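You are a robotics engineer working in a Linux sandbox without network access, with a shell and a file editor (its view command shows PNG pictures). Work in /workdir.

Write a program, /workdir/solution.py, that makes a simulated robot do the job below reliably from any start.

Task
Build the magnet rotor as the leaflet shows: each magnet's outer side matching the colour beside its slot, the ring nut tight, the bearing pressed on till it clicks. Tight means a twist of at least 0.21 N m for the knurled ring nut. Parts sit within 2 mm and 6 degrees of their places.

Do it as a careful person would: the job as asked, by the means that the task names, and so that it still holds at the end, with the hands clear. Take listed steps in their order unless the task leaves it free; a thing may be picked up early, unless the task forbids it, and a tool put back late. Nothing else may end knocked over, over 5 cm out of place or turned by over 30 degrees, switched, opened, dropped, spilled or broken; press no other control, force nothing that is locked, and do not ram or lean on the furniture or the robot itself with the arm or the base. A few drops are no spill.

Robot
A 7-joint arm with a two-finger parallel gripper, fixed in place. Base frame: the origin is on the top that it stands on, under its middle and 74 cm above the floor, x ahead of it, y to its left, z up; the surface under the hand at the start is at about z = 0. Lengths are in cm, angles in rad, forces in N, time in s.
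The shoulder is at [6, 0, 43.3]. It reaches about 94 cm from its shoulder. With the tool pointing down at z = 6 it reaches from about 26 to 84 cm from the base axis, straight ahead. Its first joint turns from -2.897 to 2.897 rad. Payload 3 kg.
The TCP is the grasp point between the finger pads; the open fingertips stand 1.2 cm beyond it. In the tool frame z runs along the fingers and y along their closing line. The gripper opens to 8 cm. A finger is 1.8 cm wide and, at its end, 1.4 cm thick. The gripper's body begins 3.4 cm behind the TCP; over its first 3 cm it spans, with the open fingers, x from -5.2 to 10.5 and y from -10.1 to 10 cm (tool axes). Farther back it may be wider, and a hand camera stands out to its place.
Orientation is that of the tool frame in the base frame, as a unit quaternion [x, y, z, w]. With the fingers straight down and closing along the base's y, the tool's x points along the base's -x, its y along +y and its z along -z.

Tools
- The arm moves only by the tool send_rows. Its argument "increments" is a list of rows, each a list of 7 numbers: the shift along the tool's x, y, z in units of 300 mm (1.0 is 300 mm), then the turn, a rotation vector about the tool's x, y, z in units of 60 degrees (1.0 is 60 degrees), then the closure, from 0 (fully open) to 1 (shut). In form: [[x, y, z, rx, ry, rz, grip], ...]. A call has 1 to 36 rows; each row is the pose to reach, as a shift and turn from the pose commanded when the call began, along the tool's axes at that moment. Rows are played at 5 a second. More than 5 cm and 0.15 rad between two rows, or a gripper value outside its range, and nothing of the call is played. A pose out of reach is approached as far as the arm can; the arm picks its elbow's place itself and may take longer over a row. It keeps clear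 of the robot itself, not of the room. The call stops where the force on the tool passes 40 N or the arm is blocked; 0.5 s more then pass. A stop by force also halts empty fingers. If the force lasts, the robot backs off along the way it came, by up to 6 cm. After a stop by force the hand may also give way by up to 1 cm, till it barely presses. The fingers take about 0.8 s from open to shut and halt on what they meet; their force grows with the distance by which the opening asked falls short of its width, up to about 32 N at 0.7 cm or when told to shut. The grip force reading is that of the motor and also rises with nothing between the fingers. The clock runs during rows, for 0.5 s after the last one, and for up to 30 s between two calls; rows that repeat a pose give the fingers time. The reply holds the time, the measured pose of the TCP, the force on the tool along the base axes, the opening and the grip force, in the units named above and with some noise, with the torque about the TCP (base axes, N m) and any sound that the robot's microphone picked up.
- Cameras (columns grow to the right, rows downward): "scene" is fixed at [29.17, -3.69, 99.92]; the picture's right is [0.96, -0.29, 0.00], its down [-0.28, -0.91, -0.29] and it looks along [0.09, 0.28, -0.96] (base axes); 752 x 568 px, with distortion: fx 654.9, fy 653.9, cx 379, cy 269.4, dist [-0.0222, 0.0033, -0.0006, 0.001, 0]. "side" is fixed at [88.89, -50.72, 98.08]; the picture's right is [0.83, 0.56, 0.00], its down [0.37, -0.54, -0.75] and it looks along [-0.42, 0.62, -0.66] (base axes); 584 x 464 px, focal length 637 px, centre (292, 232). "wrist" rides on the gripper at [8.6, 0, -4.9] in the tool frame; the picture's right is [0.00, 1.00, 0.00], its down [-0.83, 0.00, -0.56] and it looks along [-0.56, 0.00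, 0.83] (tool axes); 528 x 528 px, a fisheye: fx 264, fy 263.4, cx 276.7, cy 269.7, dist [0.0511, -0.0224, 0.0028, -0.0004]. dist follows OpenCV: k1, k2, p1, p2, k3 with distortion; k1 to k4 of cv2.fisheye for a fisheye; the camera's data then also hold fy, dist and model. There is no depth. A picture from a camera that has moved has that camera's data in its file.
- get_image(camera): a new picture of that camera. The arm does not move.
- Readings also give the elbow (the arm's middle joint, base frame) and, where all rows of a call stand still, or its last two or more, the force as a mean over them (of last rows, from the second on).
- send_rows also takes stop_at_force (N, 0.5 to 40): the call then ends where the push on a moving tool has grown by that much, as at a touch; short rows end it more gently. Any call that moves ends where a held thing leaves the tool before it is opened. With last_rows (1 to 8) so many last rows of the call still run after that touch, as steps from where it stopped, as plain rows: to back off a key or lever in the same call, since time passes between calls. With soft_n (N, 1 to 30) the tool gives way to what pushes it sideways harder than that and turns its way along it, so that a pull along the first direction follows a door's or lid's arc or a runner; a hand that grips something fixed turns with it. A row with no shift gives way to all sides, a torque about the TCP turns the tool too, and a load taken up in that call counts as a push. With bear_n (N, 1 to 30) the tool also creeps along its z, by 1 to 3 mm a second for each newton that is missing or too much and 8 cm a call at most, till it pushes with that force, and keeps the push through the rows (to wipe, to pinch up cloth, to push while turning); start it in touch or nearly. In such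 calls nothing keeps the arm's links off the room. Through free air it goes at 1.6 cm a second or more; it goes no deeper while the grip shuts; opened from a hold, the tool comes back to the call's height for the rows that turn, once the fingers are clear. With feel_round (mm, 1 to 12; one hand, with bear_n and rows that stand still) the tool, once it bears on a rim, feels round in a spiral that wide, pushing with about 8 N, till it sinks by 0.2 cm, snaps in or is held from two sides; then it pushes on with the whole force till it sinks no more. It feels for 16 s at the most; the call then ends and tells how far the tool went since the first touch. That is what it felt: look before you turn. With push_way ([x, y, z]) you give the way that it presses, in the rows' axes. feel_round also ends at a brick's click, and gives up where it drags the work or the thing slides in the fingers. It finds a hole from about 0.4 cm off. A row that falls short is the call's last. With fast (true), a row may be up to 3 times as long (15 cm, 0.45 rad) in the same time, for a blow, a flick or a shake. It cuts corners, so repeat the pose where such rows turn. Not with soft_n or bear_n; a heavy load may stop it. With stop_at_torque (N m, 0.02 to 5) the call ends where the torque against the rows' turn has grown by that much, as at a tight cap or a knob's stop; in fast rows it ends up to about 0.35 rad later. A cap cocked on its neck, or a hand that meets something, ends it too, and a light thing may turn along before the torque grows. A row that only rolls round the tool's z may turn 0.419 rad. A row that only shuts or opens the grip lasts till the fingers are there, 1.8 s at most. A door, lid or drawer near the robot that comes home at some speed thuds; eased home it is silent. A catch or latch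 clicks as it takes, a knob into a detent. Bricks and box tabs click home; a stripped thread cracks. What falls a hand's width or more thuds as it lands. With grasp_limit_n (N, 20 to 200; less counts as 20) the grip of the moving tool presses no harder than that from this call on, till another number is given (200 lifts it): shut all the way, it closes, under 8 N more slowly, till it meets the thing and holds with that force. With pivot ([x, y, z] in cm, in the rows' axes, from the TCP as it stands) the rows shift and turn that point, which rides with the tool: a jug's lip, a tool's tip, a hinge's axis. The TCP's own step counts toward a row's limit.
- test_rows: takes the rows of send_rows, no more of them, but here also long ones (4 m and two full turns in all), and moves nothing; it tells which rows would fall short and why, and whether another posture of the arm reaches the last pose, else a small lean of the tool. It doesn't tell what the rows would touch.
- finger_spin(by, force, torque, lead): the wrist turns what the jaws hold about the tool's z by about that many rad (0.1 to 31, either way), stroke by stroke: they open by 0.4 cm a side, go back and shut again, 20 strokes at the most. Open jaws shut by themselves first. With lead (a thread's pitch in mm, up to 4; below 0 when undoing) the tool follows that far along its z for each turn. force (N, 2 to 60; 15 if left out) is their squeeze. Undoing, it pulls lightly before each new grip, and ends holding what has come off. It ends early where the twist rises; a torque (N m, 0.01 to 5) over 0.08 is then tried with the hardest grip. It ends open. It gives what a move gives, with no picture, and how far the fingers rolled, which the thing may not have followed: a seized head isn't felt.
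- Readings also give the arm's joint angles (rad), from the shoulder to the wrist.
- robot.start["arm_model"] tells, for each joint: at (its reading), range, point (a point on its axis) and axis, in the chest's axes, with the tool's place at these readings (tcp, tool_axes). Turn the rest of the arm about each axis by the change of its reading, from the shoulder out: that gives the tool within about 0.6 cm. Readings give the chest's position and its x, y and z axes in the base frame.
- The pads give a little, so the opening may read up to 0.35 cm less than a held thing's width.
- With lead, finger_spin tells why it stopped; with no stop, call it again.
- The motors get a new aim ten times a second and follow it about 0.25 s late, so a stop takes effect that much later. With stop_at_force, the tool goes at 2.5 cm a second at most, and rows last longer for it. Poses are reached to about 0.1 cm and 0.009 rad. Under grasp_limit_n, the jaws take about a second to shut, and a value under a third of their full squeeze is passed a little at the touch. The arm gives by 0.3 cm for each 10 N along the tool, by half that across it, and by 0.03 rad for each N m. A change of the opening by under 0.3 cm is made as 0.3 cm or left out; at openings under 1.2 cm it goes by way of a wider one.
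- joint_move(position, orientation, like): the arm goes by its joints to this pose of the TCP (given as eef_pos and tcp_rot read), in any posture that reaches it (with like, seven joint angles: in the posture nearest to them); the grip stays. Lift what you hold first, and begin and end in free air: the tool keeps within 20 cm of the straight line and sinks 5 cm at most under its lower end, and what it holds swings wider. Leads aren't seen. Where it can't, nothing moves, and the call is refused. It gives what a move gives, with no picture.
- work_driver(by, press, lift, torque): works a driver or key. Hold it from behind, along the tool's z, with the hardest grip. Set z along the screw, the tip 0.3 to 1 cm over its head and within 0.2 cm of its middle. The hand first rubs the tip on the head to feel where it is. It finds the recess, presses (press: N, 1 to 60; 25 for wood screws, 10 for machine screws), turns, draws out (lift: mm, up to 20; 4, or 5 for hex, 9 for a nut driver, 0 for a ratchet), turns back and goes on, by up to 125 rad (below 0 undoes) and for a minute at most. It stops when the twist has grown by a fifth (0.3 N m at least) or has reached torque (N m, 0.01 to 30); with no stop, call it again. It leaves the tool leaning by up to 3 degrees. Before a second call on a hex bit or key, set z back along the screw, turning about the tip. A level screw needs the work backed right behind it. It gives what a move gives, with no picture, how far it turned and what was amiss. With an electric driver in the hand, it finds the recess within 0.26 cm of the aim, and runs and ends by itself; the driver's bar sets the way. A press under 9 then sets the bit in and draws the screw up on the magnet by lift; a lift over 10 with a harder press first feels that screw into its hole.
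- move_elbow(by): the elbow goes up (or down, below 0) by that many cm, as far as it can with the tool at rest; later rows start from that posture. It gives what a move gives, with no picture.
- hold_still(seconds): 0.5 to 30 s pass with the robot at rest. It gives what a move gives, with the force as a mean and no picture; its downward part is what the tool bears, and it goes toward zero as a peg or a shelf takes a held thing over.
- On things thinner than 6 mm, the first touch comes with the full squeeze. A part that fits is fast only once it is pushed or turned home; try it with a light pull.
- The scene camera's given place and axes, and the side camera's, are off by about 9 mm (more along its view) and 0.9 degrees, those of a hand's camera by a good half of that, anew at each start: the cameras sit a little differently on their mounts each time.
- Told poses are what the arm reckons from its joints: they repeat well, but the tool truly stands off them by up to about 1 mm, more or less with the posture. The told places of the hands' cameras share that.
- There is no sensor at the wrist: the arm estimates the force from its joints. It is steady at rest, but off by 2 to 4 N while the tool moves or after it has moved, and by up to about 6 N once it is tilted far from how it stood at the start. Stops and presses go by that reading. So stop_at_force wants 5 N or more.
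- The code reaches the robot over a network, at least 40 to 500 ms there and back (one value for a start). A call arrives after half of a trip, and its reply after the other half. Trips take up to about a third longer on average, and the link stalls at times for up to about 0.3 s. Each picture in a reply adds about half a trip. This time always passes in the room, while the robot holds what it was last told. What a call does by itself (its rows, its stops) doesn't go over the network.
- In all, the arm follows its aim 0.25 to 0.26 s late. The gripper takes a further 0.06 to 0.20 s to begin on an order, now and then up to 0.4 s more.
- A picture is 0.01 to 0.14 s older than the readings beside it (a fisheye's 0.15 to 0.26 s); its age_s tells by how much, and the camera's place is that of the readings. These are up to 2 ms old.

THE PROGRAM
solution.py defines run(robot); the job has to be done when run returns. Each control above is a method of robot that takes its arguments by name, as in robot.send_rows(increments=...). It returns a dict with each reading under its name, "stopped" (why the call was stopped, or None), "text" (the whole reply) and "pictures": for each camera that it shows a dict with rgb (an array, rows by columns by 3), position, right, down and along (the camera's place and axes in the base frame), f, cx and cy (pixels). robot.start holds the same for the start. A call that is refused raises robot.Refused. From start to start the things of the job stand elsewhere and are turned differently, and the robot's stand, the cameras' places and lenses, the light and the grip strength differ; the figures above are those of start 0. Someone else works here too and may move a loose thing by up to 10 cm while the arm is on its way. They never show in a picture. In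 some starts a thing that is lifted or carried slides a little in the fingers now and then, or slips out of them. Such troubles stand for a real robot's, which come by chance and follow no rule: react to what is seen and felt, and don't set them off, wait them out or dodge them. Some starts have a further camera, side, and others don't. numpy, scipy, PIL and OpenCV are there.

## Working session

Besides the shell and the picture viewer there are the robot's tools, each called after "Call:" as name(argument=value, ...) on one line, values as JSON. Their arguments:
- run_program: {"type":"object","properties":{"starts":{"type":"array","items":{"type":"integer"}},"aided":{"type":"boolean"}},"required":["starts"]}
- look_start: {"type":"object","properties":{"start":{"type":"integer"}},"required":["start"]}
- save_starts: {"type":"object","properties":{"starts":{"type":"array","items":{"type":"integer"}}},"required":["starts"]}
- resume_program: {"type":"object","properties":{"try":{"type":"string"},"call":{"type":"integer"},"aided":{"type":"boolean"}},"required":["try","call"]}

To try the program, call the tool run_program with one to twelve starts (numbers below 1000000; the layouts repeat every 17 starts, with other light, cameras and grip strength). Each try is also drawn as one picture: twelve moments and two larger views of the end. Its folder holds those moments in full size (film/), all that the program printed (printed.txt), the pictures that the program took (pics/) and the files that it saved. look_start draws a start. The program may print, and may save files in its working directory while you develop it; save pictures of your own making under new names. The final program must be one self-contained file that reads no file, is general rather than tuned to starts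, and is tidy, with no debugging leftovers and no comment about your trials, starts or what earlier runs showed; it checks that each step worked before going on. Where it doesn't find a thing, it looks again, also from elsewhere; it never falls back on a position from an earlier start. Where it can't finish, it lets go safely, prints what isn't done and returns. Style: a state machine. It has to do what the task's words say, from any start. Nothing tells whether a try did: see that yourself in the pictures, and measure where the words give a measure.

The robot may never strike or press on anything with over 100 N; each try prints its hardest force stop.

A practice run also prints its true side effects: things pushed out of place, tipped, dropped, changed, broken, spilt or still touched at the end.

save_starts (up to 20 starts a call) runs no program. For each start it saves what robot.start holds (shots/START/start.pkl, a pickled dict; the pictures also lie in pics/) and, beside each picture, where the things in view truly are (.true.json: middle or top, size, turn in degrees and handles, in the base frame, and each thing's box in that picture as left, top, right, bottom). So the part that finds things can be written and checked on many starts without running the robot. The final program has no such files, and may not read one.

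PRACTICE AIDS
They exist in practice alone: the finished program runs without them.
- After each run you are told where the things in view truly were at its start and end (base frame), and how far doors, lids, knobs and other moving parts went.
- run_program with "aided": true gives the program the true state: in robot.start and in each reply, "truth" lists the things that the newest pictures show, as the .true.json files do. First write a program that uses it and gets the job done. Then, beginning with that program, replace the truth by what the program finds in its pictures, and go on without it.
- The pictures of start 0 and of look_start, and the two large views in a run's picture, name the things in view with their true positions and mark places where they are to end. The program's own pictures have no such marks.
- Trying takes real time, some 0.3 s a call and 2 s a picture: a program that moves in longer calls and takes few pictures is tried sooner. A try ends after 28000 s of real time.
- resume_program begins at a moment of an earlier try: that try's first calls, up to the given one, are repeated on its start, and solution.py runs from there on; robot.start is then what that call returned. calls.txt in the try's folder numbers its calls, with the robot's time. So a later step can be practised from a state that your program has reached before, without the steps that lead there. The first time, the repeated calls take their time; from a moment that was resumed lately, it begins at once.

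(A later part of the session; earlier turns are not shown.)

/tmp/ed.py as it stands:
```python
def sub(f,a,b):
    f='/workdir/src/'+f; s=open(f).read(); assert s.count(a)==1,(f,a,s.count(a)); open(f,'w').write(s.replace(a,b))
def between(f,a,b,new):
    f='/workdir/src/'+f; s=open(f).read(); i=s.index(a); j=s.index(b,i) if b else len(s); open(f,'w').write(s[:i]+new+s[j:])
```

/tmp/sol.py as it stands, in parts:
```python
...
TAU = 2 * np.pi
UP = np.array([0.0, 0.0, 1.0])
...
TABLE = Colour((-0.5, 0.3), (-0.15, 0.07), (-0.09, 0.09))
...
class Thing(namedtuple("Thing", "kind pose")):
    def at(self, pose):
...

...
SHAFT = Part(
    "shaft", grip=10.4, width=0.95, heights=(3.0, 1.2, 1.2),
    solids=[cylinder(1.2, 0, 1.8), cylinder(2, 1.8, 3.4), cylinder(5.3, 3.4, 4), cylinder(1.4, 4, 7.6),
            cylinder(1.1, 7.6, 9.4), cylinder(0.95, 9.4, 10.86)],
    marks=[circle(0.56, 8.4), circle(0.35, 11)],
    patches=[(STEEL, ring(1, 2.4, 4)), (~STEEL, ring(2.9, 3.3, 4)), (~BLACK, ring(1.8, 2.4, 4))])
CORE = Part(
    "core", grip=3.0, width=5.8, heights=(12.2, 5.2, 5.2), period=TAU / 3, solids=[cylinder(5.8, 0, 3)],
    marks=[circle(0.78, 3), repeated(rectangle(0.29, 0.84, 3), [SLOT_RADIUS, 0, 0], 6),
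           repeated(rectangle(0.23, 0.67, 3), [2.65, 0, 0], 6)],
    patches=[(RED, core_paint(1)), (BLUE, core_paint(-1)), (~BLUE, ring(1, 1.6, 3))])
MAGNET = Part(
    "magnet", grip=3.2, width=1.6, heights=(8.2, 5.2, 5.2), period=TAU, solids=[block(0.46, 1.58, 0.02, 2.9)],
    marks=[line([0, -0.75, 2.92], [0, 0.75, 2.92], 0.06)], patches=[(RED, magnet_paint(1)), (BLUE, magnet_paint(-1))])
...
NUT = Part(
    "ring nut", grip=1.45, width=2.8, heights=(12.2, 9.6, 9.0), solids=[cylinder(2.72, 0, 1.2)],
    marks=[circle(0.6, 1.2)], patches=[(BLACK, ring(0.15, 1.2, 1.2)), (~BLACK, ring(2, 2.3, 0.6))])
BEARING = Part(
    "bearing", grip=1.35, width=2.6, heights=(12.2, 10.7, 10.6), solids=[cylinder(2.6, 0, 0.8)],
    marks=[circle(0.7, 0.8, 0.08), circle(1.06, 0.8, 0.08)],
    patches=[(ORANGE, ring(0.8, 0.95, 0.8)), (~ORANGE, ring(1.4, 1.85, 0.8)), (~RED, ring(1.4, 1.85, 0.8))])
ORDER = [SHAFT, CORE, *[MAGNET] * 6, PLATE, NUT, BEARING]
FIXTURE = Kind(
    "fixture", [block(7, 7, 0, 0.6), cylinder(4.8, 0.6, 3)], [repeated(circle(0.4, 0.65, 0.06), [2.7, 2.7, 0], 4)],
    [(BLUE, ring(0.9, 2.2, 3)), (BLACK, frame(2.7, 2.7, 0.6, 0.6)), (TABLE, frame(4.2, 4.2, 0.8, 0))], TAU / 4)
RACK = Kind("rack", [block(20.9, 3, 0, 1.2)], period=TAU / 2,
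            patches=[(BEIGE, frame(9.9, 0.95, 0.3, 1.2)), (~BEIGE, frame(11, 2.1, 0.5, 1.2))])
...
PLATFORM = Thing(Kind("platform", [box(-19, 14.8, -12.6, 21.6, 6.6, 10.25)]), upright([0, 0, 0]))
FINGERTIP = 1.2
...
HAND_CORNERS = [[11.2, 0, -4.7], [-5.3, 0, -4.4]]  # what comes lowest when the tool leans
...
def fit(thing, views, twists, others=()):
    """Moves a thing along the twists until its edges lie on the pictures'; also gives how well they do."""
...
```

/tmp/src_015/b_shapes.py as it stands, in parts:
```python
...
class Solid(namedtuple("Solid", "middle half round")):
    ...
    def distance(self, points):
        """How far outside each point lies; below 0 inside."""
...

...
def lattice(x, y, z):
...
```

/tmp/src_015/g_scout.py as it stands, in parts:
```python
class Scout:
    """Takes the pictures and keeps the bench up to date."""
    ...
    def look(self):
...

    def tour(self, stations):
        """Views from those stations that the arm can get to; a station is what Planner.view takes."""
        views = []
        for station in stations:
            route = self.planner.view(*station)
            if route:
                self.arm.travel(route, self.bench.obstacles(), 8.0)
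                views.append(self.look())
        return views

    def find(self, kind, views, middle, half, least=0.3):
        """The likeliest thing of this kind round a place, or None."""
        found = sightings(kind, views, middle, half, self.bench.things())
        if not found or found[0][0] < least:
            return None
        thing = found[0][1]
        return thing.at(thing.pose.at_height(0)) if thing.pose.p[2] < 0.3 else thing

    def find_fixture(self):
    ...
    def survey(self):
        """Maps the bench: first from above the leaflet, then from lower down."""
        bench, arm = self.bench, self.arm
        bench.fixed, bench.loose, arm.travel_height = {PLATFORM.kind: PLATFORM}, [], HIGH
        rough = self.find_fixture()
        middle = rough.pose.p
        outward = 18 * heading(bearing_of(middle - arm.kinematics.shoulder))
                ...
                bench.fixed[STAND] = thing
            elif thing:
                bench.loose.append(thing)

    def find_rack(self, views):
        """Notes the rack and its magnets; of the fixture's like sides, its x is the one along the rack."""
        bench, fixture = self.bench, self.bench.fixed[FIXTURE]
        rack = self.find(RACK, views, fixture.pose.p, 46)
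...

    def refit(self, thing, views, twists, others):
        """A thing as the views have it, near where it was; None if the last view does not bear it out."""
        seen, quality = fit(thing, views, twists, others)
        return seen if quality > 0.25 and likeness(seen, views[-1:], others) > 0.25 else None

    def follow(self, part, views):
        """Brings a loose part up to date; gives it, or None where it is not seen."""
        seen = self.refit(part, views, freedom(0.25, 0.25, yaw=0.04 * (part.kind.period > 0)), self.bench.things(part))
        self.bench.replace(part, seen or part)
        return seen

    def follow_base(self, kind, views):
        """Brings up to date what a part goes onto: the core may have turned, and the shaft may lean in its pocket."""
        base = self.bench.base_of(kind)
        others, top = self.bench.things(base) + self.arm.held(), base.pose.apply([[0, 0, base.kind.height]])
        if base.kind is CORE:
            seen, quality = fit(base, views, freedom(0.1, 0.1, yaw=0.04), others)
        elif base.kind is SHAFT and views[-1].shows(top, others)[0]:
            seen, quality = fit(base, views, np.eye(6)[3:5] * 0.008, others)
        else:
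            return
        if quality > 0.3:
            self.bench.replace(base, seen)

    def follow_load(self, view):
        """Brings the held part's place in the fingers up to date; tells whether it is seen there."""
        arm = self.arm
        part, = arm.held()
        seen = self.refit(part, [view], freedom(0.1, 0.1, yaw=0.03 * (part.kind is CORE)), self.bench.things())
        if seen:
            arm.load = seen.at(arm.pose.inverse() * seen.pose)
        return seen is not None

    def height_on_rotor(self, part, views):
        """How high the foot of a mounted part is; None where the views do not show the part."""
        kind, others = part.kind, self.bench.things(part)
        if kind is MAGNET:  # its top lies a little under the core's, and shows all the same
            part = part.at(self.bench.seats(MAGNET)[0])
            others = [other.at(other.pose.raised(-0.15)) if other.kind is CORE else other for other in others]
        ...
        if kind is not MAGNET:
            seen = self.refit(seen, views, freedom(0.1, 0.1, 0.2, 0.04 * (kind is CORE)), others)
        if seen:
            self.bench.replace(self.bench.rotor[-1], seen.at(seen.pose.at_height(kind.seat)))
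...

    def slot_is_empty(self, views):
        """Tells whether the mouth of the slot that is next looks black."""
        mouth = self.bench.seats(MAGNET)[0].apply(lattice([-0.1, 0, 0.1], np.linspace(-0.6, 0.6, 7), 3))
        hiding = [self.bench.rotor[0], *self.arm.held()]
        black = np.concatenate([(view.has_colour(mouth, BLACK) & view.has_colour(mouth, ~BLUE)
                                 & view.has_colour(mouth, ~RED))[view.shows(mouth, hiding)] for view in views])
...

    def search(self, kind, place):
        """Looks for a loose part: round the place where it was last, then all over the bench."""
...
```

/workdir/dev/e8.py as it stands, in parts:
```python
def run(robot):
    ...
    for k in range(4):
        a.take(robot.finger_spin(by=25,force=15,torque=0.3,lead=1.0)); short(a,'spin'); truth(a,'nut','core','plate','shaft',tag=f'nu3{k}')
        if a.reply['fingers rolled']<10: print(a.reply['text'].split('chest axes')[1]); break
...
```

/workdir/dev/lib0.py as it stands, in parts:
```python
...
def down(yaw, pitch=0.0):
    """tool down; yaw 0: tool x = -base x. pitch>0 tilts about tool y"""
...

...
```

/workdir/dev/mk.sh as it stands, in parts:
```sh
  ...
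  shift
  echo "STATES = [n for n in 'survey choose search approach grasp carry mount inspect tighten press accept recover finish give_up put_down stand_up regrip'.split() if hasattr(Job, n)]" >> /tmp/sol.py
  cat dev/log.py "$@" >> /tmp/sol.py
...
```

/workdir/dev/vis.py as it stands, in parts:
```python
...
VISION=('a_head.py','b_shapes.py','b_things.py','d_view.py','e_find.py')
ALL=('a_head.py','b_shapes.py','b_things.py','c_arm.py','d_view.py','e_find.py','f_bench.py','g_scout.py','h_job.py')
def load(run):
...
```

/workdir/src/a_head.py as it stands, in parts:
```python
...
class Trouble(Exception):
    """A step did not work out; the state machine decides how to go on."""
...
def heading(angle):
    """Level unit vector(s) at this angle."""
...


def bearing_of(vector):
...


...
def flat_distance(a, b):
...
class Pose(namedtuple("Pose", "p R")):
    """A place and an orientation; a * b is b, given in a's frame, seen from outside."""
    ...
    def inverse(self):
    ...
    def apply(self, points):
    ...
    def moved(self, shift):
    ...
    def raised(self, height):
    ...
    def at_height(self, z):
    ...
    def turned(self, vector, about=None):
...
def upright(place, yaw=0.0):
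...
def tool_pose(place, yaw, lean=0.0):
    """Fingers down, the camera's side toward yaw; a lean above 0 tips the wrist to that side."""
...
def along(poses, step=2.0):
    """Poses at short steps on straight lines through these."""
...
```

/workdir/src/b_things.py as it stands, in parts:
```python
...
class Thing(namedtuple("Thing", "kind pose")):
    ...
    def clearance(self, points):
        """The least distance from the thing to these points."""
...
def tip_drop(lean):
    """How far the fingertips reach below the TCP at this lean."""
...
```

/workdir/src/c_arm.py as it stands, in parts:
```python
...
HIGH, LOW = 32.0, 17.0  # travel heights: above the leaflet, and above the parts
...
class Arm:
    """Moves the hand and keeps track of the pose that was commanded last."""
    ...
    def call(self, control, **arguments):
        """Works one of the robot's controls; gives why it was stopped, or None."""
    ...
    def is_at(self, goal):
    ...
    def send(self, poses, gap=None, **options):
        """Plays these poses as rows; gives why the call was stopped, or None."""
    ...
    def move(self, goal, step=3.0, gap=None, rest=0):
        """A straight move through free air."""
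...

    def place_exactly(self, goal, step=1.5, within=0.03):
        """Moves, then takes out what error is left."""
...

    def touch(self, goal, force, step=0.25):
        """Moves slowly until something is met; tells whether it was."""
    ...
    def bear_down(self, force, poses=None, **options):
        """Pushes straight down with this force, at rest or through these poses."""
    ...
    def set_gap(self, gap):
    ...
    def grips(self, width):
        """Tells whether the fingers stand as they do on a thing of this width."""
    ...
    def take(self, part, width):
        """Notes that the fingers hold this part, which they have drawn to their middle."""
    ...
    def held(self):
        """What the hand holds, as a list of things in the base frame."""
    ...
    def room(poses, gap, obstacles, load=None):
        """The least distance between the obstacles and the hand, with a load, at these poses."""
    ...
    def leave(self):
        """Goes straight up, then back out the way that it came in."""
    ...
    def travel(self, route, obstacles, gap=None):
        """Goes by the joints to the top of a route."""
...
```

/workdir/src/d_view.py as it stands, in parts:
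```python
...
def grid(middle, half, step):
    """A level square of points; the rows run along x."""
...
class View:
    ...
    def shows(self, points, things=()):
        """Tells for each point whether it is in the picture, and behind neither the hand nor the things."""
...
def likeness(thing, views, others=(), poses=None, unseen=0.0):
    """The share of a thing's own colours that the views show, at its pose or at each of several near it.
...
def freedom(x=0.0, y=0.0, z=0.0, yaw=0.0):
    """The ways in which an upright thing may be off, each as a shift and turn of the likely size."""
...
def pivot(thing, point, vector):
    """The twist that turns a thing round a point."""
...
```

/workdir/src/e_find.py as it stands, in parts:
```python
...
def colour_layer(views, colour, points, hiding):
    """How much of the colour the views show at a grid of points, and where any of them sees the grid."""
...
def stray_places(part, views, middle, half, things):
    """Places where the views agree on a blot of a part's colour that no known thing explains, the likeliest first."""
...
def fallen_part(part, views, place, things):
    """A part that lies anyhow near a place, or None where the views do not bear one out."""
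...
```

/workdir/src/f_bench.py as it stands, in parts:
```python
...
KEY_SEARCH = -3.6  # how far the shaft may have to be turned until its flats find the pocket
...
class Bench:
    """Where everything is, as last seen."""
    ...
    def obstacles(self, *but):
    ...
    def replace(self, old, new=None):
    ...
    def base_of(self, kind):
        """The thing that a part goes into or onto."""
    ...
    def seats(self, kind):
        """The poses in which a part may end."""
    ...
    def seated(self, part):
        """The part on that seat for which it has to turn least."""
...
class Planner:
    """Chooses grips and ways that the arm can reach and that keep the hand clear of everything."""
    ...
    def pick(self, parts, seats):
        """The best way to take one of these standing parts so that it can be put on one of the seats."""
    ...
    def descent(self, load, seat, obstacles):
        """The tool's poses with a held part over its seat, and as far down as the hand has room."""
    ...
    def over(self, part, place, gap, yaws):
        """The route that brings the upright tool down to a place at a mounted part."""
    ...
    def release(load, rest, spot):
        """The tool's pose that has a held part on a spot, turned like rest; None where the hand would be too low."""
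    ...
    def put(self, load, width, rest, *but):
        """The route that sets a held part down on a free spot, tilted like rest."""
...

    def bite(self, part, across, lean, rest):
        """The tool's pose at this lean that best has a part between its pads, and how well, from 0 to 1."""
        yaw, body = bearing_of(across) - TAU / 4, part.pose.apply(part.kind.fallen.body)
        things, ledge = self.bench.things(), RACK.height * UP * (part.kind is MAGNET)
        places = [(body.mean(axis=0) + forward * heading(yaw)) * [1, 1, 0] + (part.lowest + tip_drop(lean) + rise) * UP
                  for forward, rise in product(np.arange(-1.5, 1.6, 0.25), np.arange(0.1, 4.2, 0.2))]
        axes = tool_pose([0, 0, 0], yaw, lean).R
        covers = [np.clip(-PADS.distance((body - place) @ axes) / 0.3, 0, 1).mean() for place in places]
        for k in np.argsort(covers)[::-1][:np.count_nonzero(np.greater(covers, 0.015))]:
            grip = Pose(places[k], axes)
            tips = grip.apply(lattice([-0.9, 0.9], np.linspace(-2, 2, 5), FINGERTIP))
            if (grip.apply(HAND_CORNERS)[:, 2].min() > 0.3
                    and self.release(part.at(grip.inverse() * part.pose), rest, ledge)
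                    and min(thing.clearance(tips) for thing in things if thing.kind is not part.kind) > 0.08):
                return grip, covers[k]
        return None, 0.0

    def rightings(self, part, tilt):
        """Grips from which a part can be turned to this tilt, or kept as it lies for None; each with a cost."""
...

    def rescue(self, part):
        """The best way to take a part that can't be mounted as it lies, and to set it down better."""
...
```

```bash
cd /workdir; cat > /tmp/e2.py <<'E'
exec(open('/tmp/ed.py').read())
between('f_bench.py','    def bite(self','    def rightings(','''    def bite(self, part, across, lean, rest):
        """The tool's pose at this lean that best has a part between its pads, and how well, from 0 to 1."""
        body = part.pose.apply(part.kind.fallen.body)
        lowest = tool_pose(body.mean(axis=0), bearing_of(across) - TAU / 4, lean).at_height(part.lowest + tip_drop(lean))
        places = upright(lowest.p, lowest.yaw).apply(lattice(np.arange(-1.5, 1.6, 0.25), 0, np.arange(0.1, 4.2, 0.2)))
        places = places[places[:, 2] + (HAND_CORNERS @ lowest.R[2]).min() > 0.3]
        depths = -PADS.distance(((body - places[:, None]) @ lowest.R).reshape(-1, 3))
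        covers = np.clip(depths / 0.3, 0, 1).reshape(-1, len(body)).mean(axis=1)
        others = [thing for thing in self.bench.things() if thing.kind is not part.kind]
        for k in np.argsort(-covers)[:np.count_nonzero(covers > 0.015)]:
            grip = Pose(places[k], lowest.R)
            tips = grip.apply(lattice([-0.9, 0.9], np.linspace(-2, 2, 5), FINGERTIP))
            if (self.release(part.at(grip.inverse() * part.pose), rest, RACK.height * UP * (part.kind is MAGNET))
                    and min(thing.clearance(tips) for thing in others) > 0.08):
                return grip, covers[k]
        return None, 0.0

''')
f='g_scout.py'
between(f,'    def tour(self','    def find(self','''    def tour(self, stations):
        """Views from those stations that the arm can get to; a station is what Planner.view takes."""
        arm, views = self.arm, []
        for station in stations:
            route = self.planner.view(*station)
            try:
                if route:
                    arm.travel(route, self.bench.obstacles(), 8.0)
                    arm.reach(route.way[-1])
                    views.append(self.look())
            except Trouble as trouble:
                print(f"A view is left out: {trouble}")
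        return views

''')
sub(f,'''        thing = found[0][1]
        return thing.at(thing.pose.at_height(0)) if thing.pose.p[2] < 0.3 else thing
''','''        thing = found[0][1]
        return thing.at(thing.pose.at_height(0)) if thing.pose.p[2] < 0.3 else thing
''')
sub(f,'''            elif thing:
                bench.loose.append(thing)
''','''            elif thing:
                bench.loose.append(thing)
        points = grid(middle, 30, 0.5)
        bare = ndimage.minimum_filter(colour_layer(views, TABLE, points, [PLATFORM])[0] > 0.4, 17, mode="constant")
        bench.bare = points[::5, ::5][bare[::5, ::5]]
''')
between(f,'    def refit(self','    def follow_base(','''    def refit(self, thing, views, twists, others):
        """A thing as the views have it, near where it was, and how well; None if the last view does not bear it out."""
        seen, quality = fit(thing, views, twists, others)
        if quality > 0.25 and likeness(seen, views[-1:], others, unseen=1.0 - thing.stands) > 0.25:
            return seen, quality
        return None, 0.0

    def follow(self, part, views):
        """Brings a loose part up to date; gives it, or None where it is not seen."""
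        yaw = 0.04 * (part.kind.period > 0 or not part.stands)
        seen, _ = self.refit(part, views, freedom(0.25, 0.25, yaw=yaw), self.bench.things(part))
        self.bench.replace(part, seen or part)
        return seen

''')
between(f,'    def follow_base(','    def height_on_rotor(','''    def follow_base(self, kind, views):
        """Brings up to date what a part goes onto: the core may have turned, and the shaft may lean in its pocket."""
        base = self.bench.base_of(kind)
        others, top = self.bench.things(base) + self.arm.held(), base.pose.apply([[0, 0, base.kind.height]])
        if base.kind is not SHAFT:
            seen, quality = fit(base, views, freedom(0.1, 0.1, yaw=0.04), others)
        elif views[-1].shows(top, others)[0]:
            seen, quality = fit(base, views, np.eye(6)[3:5] * 0.008, others)
        else:
            return
        if quality > 0.3:
            self.bench.replace(base, seen)

    def follow_load(self, view):
        """Brings the held part's place up to date: it may slide down, or swing between the pads. Tells if it is seen."""
        arm = self.arm
        part, = arm.held()
        across, others = arm.pose.R[:, 1], self.bench.things()
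        slide = np.vstack([freedom(z=0.15), np.r_[0.1 * across, 0, 0, 0], freedom(yaw=0.03 * (part.kind is CORE))])
        slid, slid_quality = self.refit(part, [view], slide, others)
        swung, swung_quality = self.refit(part, [view], np.vstack([pivot(part, arm.pose.p, 0.08 * across), slide]), others)
        seen = swung if swung_quality > slid_quality + 0.08 else slid
        if seen:
            arm.load = seen.at(arm.pose.inverse() * seen.pose)
        return seen is not None

''')
sub(f,'''            seen = self.refit(seen, views, freedom(0.1, 0.1, 0.2, 0.04 * (kind is CORE)), others)
''','''            seen, _ = self.refit(seen, views, freedom(0.1, 0.1, 0.2, 0.04 * (kind is CORE)), others)
''')
sub(f,'''        hiding = [self.bench.rotor[0], *self.arm.held()]
''','''        hiding = self.bench.rotor[:1]
''')
between(f,'    def search(self',None,'''    def identify(self, kind, place):
        """Looks at a place from close by and from four sides; gives the part that stands or lies there, or None."""
        views = self.tour([(place, 12.0, swivel) for swivel in (2.1, 0.7, -0.7, -2.1)])
        if len(views) < 2:
            return None
        standing = kind is not MAGNET and self.find(kind, views, place, 3, 0.42)
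        things = self.bench.things()
        lying = (fallen_part(kind, views, blot, things) for blot in stray_places(kind, views, place, 3, things))
        return standing or next((part for part in lying if part), None)

    def search(self, kind, place):
        """Looks for a loose part: round the place where it was last, then farther and farther round the fixture."""
        bench, views, tried = self.bench, [], []
        middle = bench.fixed[FIXTURE].pose.p
        near = [(place, LOW + 3, swivel, -3) for swivel in (-2.1, 0, 2.1)]
        inner = [(middle + 20 * heading(k * TAU / 5), LOW + 8, (-1) ** k) for k in range(5)]
        outer = [(middle + 45 * heading(k * TAU / 8), LOW + 8, 2 * (-1) ** k) for k in range(8)]
        for stations, centre, half in ((near, place, 20), (inner, middle, 42), (outer, middle, 70)):
            views += self.tour(stations)
            standing = views and kind is not MAGNET and self.find(kind, views, centre, half)
            places = stray_places(kind, views, centre, half, bench.things())[:3] if views else []
            for spot in [standing.centre, *places] if standing else places:
                if all(flat_distance(spot, other) > 3 for other in tried):
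                    tried.append(spot)
                    part = self.identify(kind, spot)
                    if part:
                        return bench.loose.append(part)
        raise Trouble(f"the {kind.name} is not to be found")
''')
sub('c_arm.py','''    def place_exactly(self''','''    def reach(self, goal):
        """Comes to rest at a pose, unless the tool is there."""
        if not self.is_at(goal):
            self.move(goal, rest=1)

    def place_exactly(self''')
E
python /tmp/e2.py
cat > src/h_job.py <<'E'


# ---------------------------------------------------------------- the job

class Job:
    """The state machine: each state does one step, checks it, and gives the state to go on with."""

    PATIENCE = 14  # how many setbacks one part may give
    TWISTS = (0.3, 0.3, 0.3, 0.26, 0.26, 0.23, 0.215)  # N m, asked in turn, as the pads may slip first; tight is 0.21

    def __init__(self, robot):
        self.arm, self.bench = Arm(robot), Bench()
        self.planner = Planner(self.arm, self.bench)
        self.scout = Scout(robot, self.arm, self.bench, self.planner)
        self.surveyed = self.missing = False
        self.done = 0  # how many parts are checked to be home
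        self.setbacks = self.tries = self.fastenings = 0  # with this part, with this grip, and twists or clicks felt
        self.plan = self.descent = self.last_place = None

    @property
    def kind(self):
        return ORDER[self.done]

    def run(self):
        state = self.survey
        while state:
            try:
                state = state()
            except Trouble as trouble:
                print(f"{state.__name__}: {trouble}")
                state = self.retry()

    def retry(self):
        self.setbacks += 1
        self.planner.whim = 0.15 * min(self.setbacks - 1, 4)
        return self.recover if self.setbacks <= self.PATIENCE else self.give_up

    def lose(self, part):
        self.bench.replace(part)
        self.missing, self.last_place = True, part.centre * [1, 1, 0]

    def survey(self):
        self.scout.survey()
        self.surveyed, self.last_place = True, self.bench.fixed[FIXTURE].pose.p
        return self.choose

    def choose(self):
        """Picks the next part and the way to take it; one that can't be mounted as it lies is set down anew first."""
        parts = sorted((part for part in self.bench.loose if part.kind is self.kind), key=lambda part: part.stands)
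        if self.missing or not parts:
            return self.search
        standing = [part for part in parts if part.stands]
        self.plan = self.planner.pick(standing, self.bench.seats(self.kind)) or self.planner.rescue(parts[0])
        if not self.plan:
            self.lose(parts[0])
            raise Trouble(f"the hand can't get at the {self.kind.name}")
        return self.approach

    def search(self):
        self.missing = False
        self.scout.search(self.kind, self.last_place)
        return self.choose

    def approach(self):
        """Comes down over the part, and makes sure on the way that it is still there."""
        arm, planned, route = self.arm, self.plan.part, self.plan.route
        arm.travel(route, self.bench.obstacles(), self.plan.gap)
        part, views = planned, []
        for pose in route.way[:2]:
            arm.reach(pose)
            view = self.scout.look()
            if not view.shows(part.centre[None], self.bench.things(part))[0]:
                continue
            views.append(view)
            seen = self.scout.follow(part, views)
            if not seen:
                self.lose(part)
                raise Trouble(f"the {part.kind.name} is not where it was")
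            part = seen
            if flat_distance(part.centre, planned.centre) > 0.5:
                return self.choose if part.stands else self.doubt(part)
        shift = part.pose * planned.pose.inverse()
        self.plan = self.plan._replace(part=part, route=route._replace(way=[shift * pose for pose in route.way]))
        return self.grasp

    def doubt(self, part):
        self.lose(part)
        return self.retry()

    def grasp(self):
        arm, plan, grip = self.arm, self.plan, self.plan.route.way[-1]
        arm.place_exactly(grip.raised(Planner.HOVER - 1.5), within=0.05)
        if arm.touch(grip, 8, 0.4) and arm.pose.p[2] > grip.p[2] + 0.25:
            self.lose(plan.part)
            raise Trouble(f"the fingers met something at the {self.kind.name}")
        arm.place_exactly(grip, within=0.05)
        arm.send([arm.aim] * 7, 0.0)
        if not arm.grips(plan.width):
            arm.set_gap(plan.gap)
            self.lose(plan.part)
            raise Trouble(f"the fingers did not close on the {self.kind.name}")
        self.bench.replace(plan.part)
        arm.take(plan.load.at(grip * plan.load.pose), plan.width)
        self.tries = 0
        arm.move(arm.aim.raised(2.0), step=0.6)
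        return self.set_down if plan.rest else self.carry

    def bring(self, route):
        """Carries the part to the second pose of a route; gives the view there, and whether the part has shown."""
        arm, scout = self.arm, self.scout
        arm.travel(route, self.bench.obstacles())
        seen = scout.follow_load(scout.look())
        arm.reach(route.way[1])
        view = scout.look()
        if not arm.grips(arm.width):
            raise Trouble(f"the {self.kind.name} has left the fingers")
        return view, scout.follow_load(view) or (seen and self.kind is MAGNET)

    def set_down(self):
        self.put_down(self.plan.rest)
        return self.retry()

    def put_down(self, rest):
        """Puts the held part on a free spot, tilted like rest, and draws the hand back."""
        arm = self.arm
        route = self.planner.put(arm.load, arm.width, rest)
        if not route:
            raise Trouble(f"there is no place to set the {self.kind.name} down")
        target = route.way[-1] * arm.load.pose
        self.bring(route)
        goal = target * arm.load.pose.inverse()
        if arm.room([goal], arm.width, self.bench.obstacles()) < 0 or goal.apply(HAND_CORNERS)[:, 2].min() < 0.1:
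            raise Trouble(f"the {self.kind.name} has turned in the fingers")
        arm.place_exactly(goal.raised(1.5), within=0.05)
        arm.touch(goal.raised(0.06), 8, 0.15)
        arm.set_gap(arm.width + 0.8)
        self.lose(*arm.held())
        arm.load = None
        arm.move(arm.aim.raised(Planner.HOVER), step=0.6)

    def carry(self):
        """Brings the part over its seat, and measures both in one picture."""
        arm, bench, kind = self.arm, self.bench, self.kind
        self.tries += 1
        route = self.planner.place(arm.load, bench.seats(kind))
        if not route:
            raise Trouble(f"the {kind.name} can't be brought to its seat")
        view, seen = self.bring(route)
        if not seen:
            raise Trouble(f"the {kind.name} is not in the fingers as it was taken")
        self.scout.follow_base(kind, [view])
        self.plan = self.plan._replace(part=bench.seated(*arm.held()))
        self.descent = self.planner.descent(arm.load, self.plan.part.pose, bench.obstacles())
        return self.mount

    def mount(self):
        """Lowers the part onto the rotor, and lets go once it is guided."""
        arm, part, (hover, low, *_) = self.arm, self.plan.part, self.descent
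        rim = hover.p[2] - 1.5
        if part.kind is SHAFT:
            self.key_in(low, rim)
        else:
            self.slide_on(low, rim)
        if arm.pose.p[2] > rim - 1.0 or not arm.grips(arm.width):
            raise Trouble(f"the {part.kind.name} does not go on")
        arm.load = None
        self.bench.rotor.append(part)
        arm.set_gap(part.kind.width + 0.8)
        return self.inspect

    def slide_on(self, low, rim):
        """Goes down; where the part meets the rim, it pushes on from where that has led it, or else hops aside."""
        arm, hop = self.arm, 0.11 if self.kind is MAGNET else 0.16
        for forward, aside in ((0, 0), (-1, 0), (1, 0), (0, 1), (0, -1), (-2, 0), (2, 0)):
            goal = low.moved(hop * (forward * heading(low.yaw) + aside * heading(low.yaw + TAU / 4)))
            arm.place_exactly(goal.at_height(rim + 0.5))
            if arm.touch(goal, 8) and arm.pose.p[2] > rim - 0.5:
                arm.touch(Pose(arm.pose.at_height(goal.p[2]).p, goal.R), 8)
            if self.kind is not MAGNET and arm.pose.p[2] > rim - 0.5:
                arm.bear_down(10, feel_round=3)
            if arm.pose.p[2] < rim - 0.5:
                break
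            arm.move(arm.aim.at_height(rim + 0.5), step=0.5)
        if low.p[2] + 0.5 < arm.pose.p[2] < rim - 0.5:
            arm.bear_down(6, feel_round=2)

    def key_in(self, low, rim):
        """Turns the shaft on the fixture, the way that the nut will, until its flats drop into the pocket."""
        arm, aside = self.arm, 0.08 * (self.tries > 1) * heading(2.4 * self.tries)
        low, axis = low.moved(aside), self.plan.part.pose.p + aside
        arm.place_exactly(low.at_height(rim + 0.5))
        arm.touch(low, 8)
        for angles in np.split(np.linspace(0, KEY_SEARCH, 109)[1:], 12):
            if arm.pose.p[2] < rim - 0.4:
                break
            arm.bear_down(6, [low.turned(angle * UP, axis).at_height(arm.aim.p[2]) for angle in angles])
        for force in (6, 6, 10):
            if arm.pose.p[2] > low.p[2] + 0.15:
                arm.bear_down(force)

    def inspect(self):
        """Looks whether the last part is on the rotor, and how far down."""
        scout, kind = self.scout, self.kind
        views = self.views_of(self.bench.rotor[-1])
        scout.follow_base(kind, views)
        height = scout.height_on_rotor(self.bench.rotor[-1], views)
        if height is None:
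            if kind is not MAGNET or scout.slot_is_empty(views):
                self.lose(self.bench.rotor[-1])
            raise Trouble(f"the {kind.name} does not show on the rotor")
        if kind is NUT and self.fastenings < (1 if height < kind.seat + 0.12 else 2):
            return self.tighten
        if (kind is BEARING and not self.fastenings) or height > kind.seat + (0.45 if kind is MAGNET else 0.25):
            return self.press
        return self.accept

    def views_of(self, part):
        """A slanted and a steep view of a mounted part."""
        arm = self.arm
        if flat_distance(arm.aim.p, part.pose.p) > 2.0 or arm.aim.p[2] > LOW - 1:
            self.go_over(part, LOW - 3, part.kind.width + 0.8)
        arm.move(arm.aim.at_height(max(14.0, part.pose.p[2] + part.kind.height + 3.5)), step=1.5, rest=1)
        slanted, above = self.scout.look(), arm.aim.at_height(LOW + 0.5)
        arm.move(above)
        for back in (above.moved(-distance * heading(above.yaw)) for distance in (6.0, 3.0)):
            if (arm.kinematics.follow(along([above, back]), arm.joints) is not None
                    and arm.room([back], arm.gap, self.bench.obstacles()) > 1.5):
                arm.move(back, rest=1)
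                break
        return [slanted, self.scout.look()]

    def go_over(self, part, height, gap):
        """Brings the upright tool over a mounted part, to just above this height; gives the pose at the height."""
        yaws = part.pose.yaw + (np.array([0, np.pi]) if part.kind is MAGNET else np.arange(12) * TAU / 12)
        place = part.pose.p if part.kind is MAGNET else self.bench.seats(NUT)[0].p
        route = self.planner.over(part, upright(place).at_height(height).p, gap, yaws)
        if not route:
            raise Trouble(f"the hand can't get at the {part.kind.name}")
        self.arm.travel(route, self.bench.obstacles(), gap)
        self.arm.move(route.way[1])
        return route.way[2].at_height(height)

    def tighten(self):
        """Screws the nut down until the twist has risen."""
        arm = self.arm
        grip = self.go_over(self.bench.rotor[-1], NUT.rest + NUT.grip, NUT.width + 1.4)
        arm.place_exactly(grip.raised(2.0))
        if arm.touch(grip, 8) and arm.pose.p[2] > grip.p[2] + 0.25:
            raise Trouble("the fingers met something at the ring nut")
        for twist in self.TWISTS:
            stopped = arm.call("finger_spin", by=25, force=15, torque=twist, lead=1.0) or ""
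            arm.gap_asked = max(arm.gap, NUT.width + 1.0)
            slipped_at = re.search(r"at about (\d+\.\d+) N", stopped)
            if "rose to the torque" in stopped or (slipped_at and float(slipped_at[1]) > 0.215):
                self.fastenings += 1
                return self.inspect
            arm.place_exactly(tool_pose(grip.raised(-0.3).p, arm.aim.yaw), within=0.05)
        raise Trouble(f"the ring nut did not come tight; {stopped}")

    def press(self):
        """Pushes the part home with the fingertips; the bearing till it clicks."""
        arm, part, kind = self.arm, self.bench.rotor[-1], self.kind
        home = kind.seat + kind.height + FINGERTIP
        gap = {MAGNET: 0.0, BEARING: 1.45}.get(kind, 2.2)
        goal = self.go_over(part, max(home, SHAFT.seat + SHAFT.height + FINGERTIP - 1.0), gap)
        arm.place_exactly(arm.aim)
        arm.touch(goal.at_height(home - 0.3), 8)
        for force in (12, 18, 24, 30, 30) if kind is BEARING else (10,):
            arm.bear_down(force, [goal.at_height(arm.aim.p[2])] * 8)
            if self.clicked:
                break
        reached = arm.pose.p[2]
        arm.move(arm.aim.raised(1.5), step=0.5)
        if kind is not BEARING and reached < home + 0.2:
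            return self.accept
        if kind is not BEARING or not self.clicked:
            raise Trouble(f"the {kind.name} does not go home")
        self.fastenings += 1
        return self.inspect

    @property
    def clicked(self):
        return any(word in sound for sound in self.arm.sounds for word in ("snap", "click"))

    def accept(self):
        bench = self.bench
        if self.kind is CORE:  # the slots that point along the arm's reach leave it the least choice: they go first
            core = bench.rotor[-1].pose
            outward = bearing_of(core.p - self.arm.kinematics.shoulder)
            bench.slots = sorted(range(6), key=lambda slot: -abs(np.cos(core.yaw + slot * TAU / 6 - outward)))
        elif self.kind is MAGNET:
            bench.slots.pop(0)
        self.done += 1
        self.setbacks = self.fastenings = self.planner.whim = 0
        self.arm.sounds.clear()
        return self.choose if self.done < len(ORDER) else self.finish

    def back_off(self):
        """Draws the hand back; a part that has left it is looked for on the rotor, if it was over its seat."""
        arm = self.arm
        arm.aim = arm.pose
        if arm.load and not arm.grips(arm.width):
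            (part,), arm.load = arm.held(), None
            if flat_distance(part.pose.p, self.bench.seated(part).pose.p) < 1.0:
                self.bench.rotor.append(self.bench.seated(part))
            else:
                self.lose(part)
        arm.leave()

    def recover(self):
        """Takes the job up where the hand and the bench now stand."""
        self.back_off()
        if not self.surveyed:
            return self.survey
        if self.done == len(ORDER):
            return self.finish
        if not self.arm.load:
            return self.inspect if len(self.bench.rotor) > self.done else self.choose
        if self.tries >= 3 and self.kind is not SHAFT:
            self.plan = self.plan._replace(rest=Thing(self.kind, upright([0, 0, 0]).turned(self.arm.load.pose.yaw * UP)))
        return self.set_down if self.plan.rest else self.carry

    def finish(self):
        self.arm.leave()
        self.arm.move(self.arm.aim.at_height(max(self.arm.aim.p[2], LOW + 6)))
        print("The rotor is built.")

    def give_up(self):
        print("Not done:", ", ".join(kind.name for kind in ORDER[self.done:]))
        try:
            self.back_off()
            if self.arm.load:
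                self.put_down(*self.arm.held())
                self.arm.leave()
        except Trouble as trouble:
            print(f"The hand could not be cleared: {trouble}")


def run(robot):
    Job(robot).run()
E
sed -i 's/put_down stand_up regrip/set_down/' dev/mk.sh; dev/mk.sh final; awk 'length>120{print FILENAME": "FNR}' src/*.py
```

```text
1845 solution.py
src/f_bench.py: 184
src/g_scout.py: 151
src/g_scout.py: 157
src/h_job.py: 320
```

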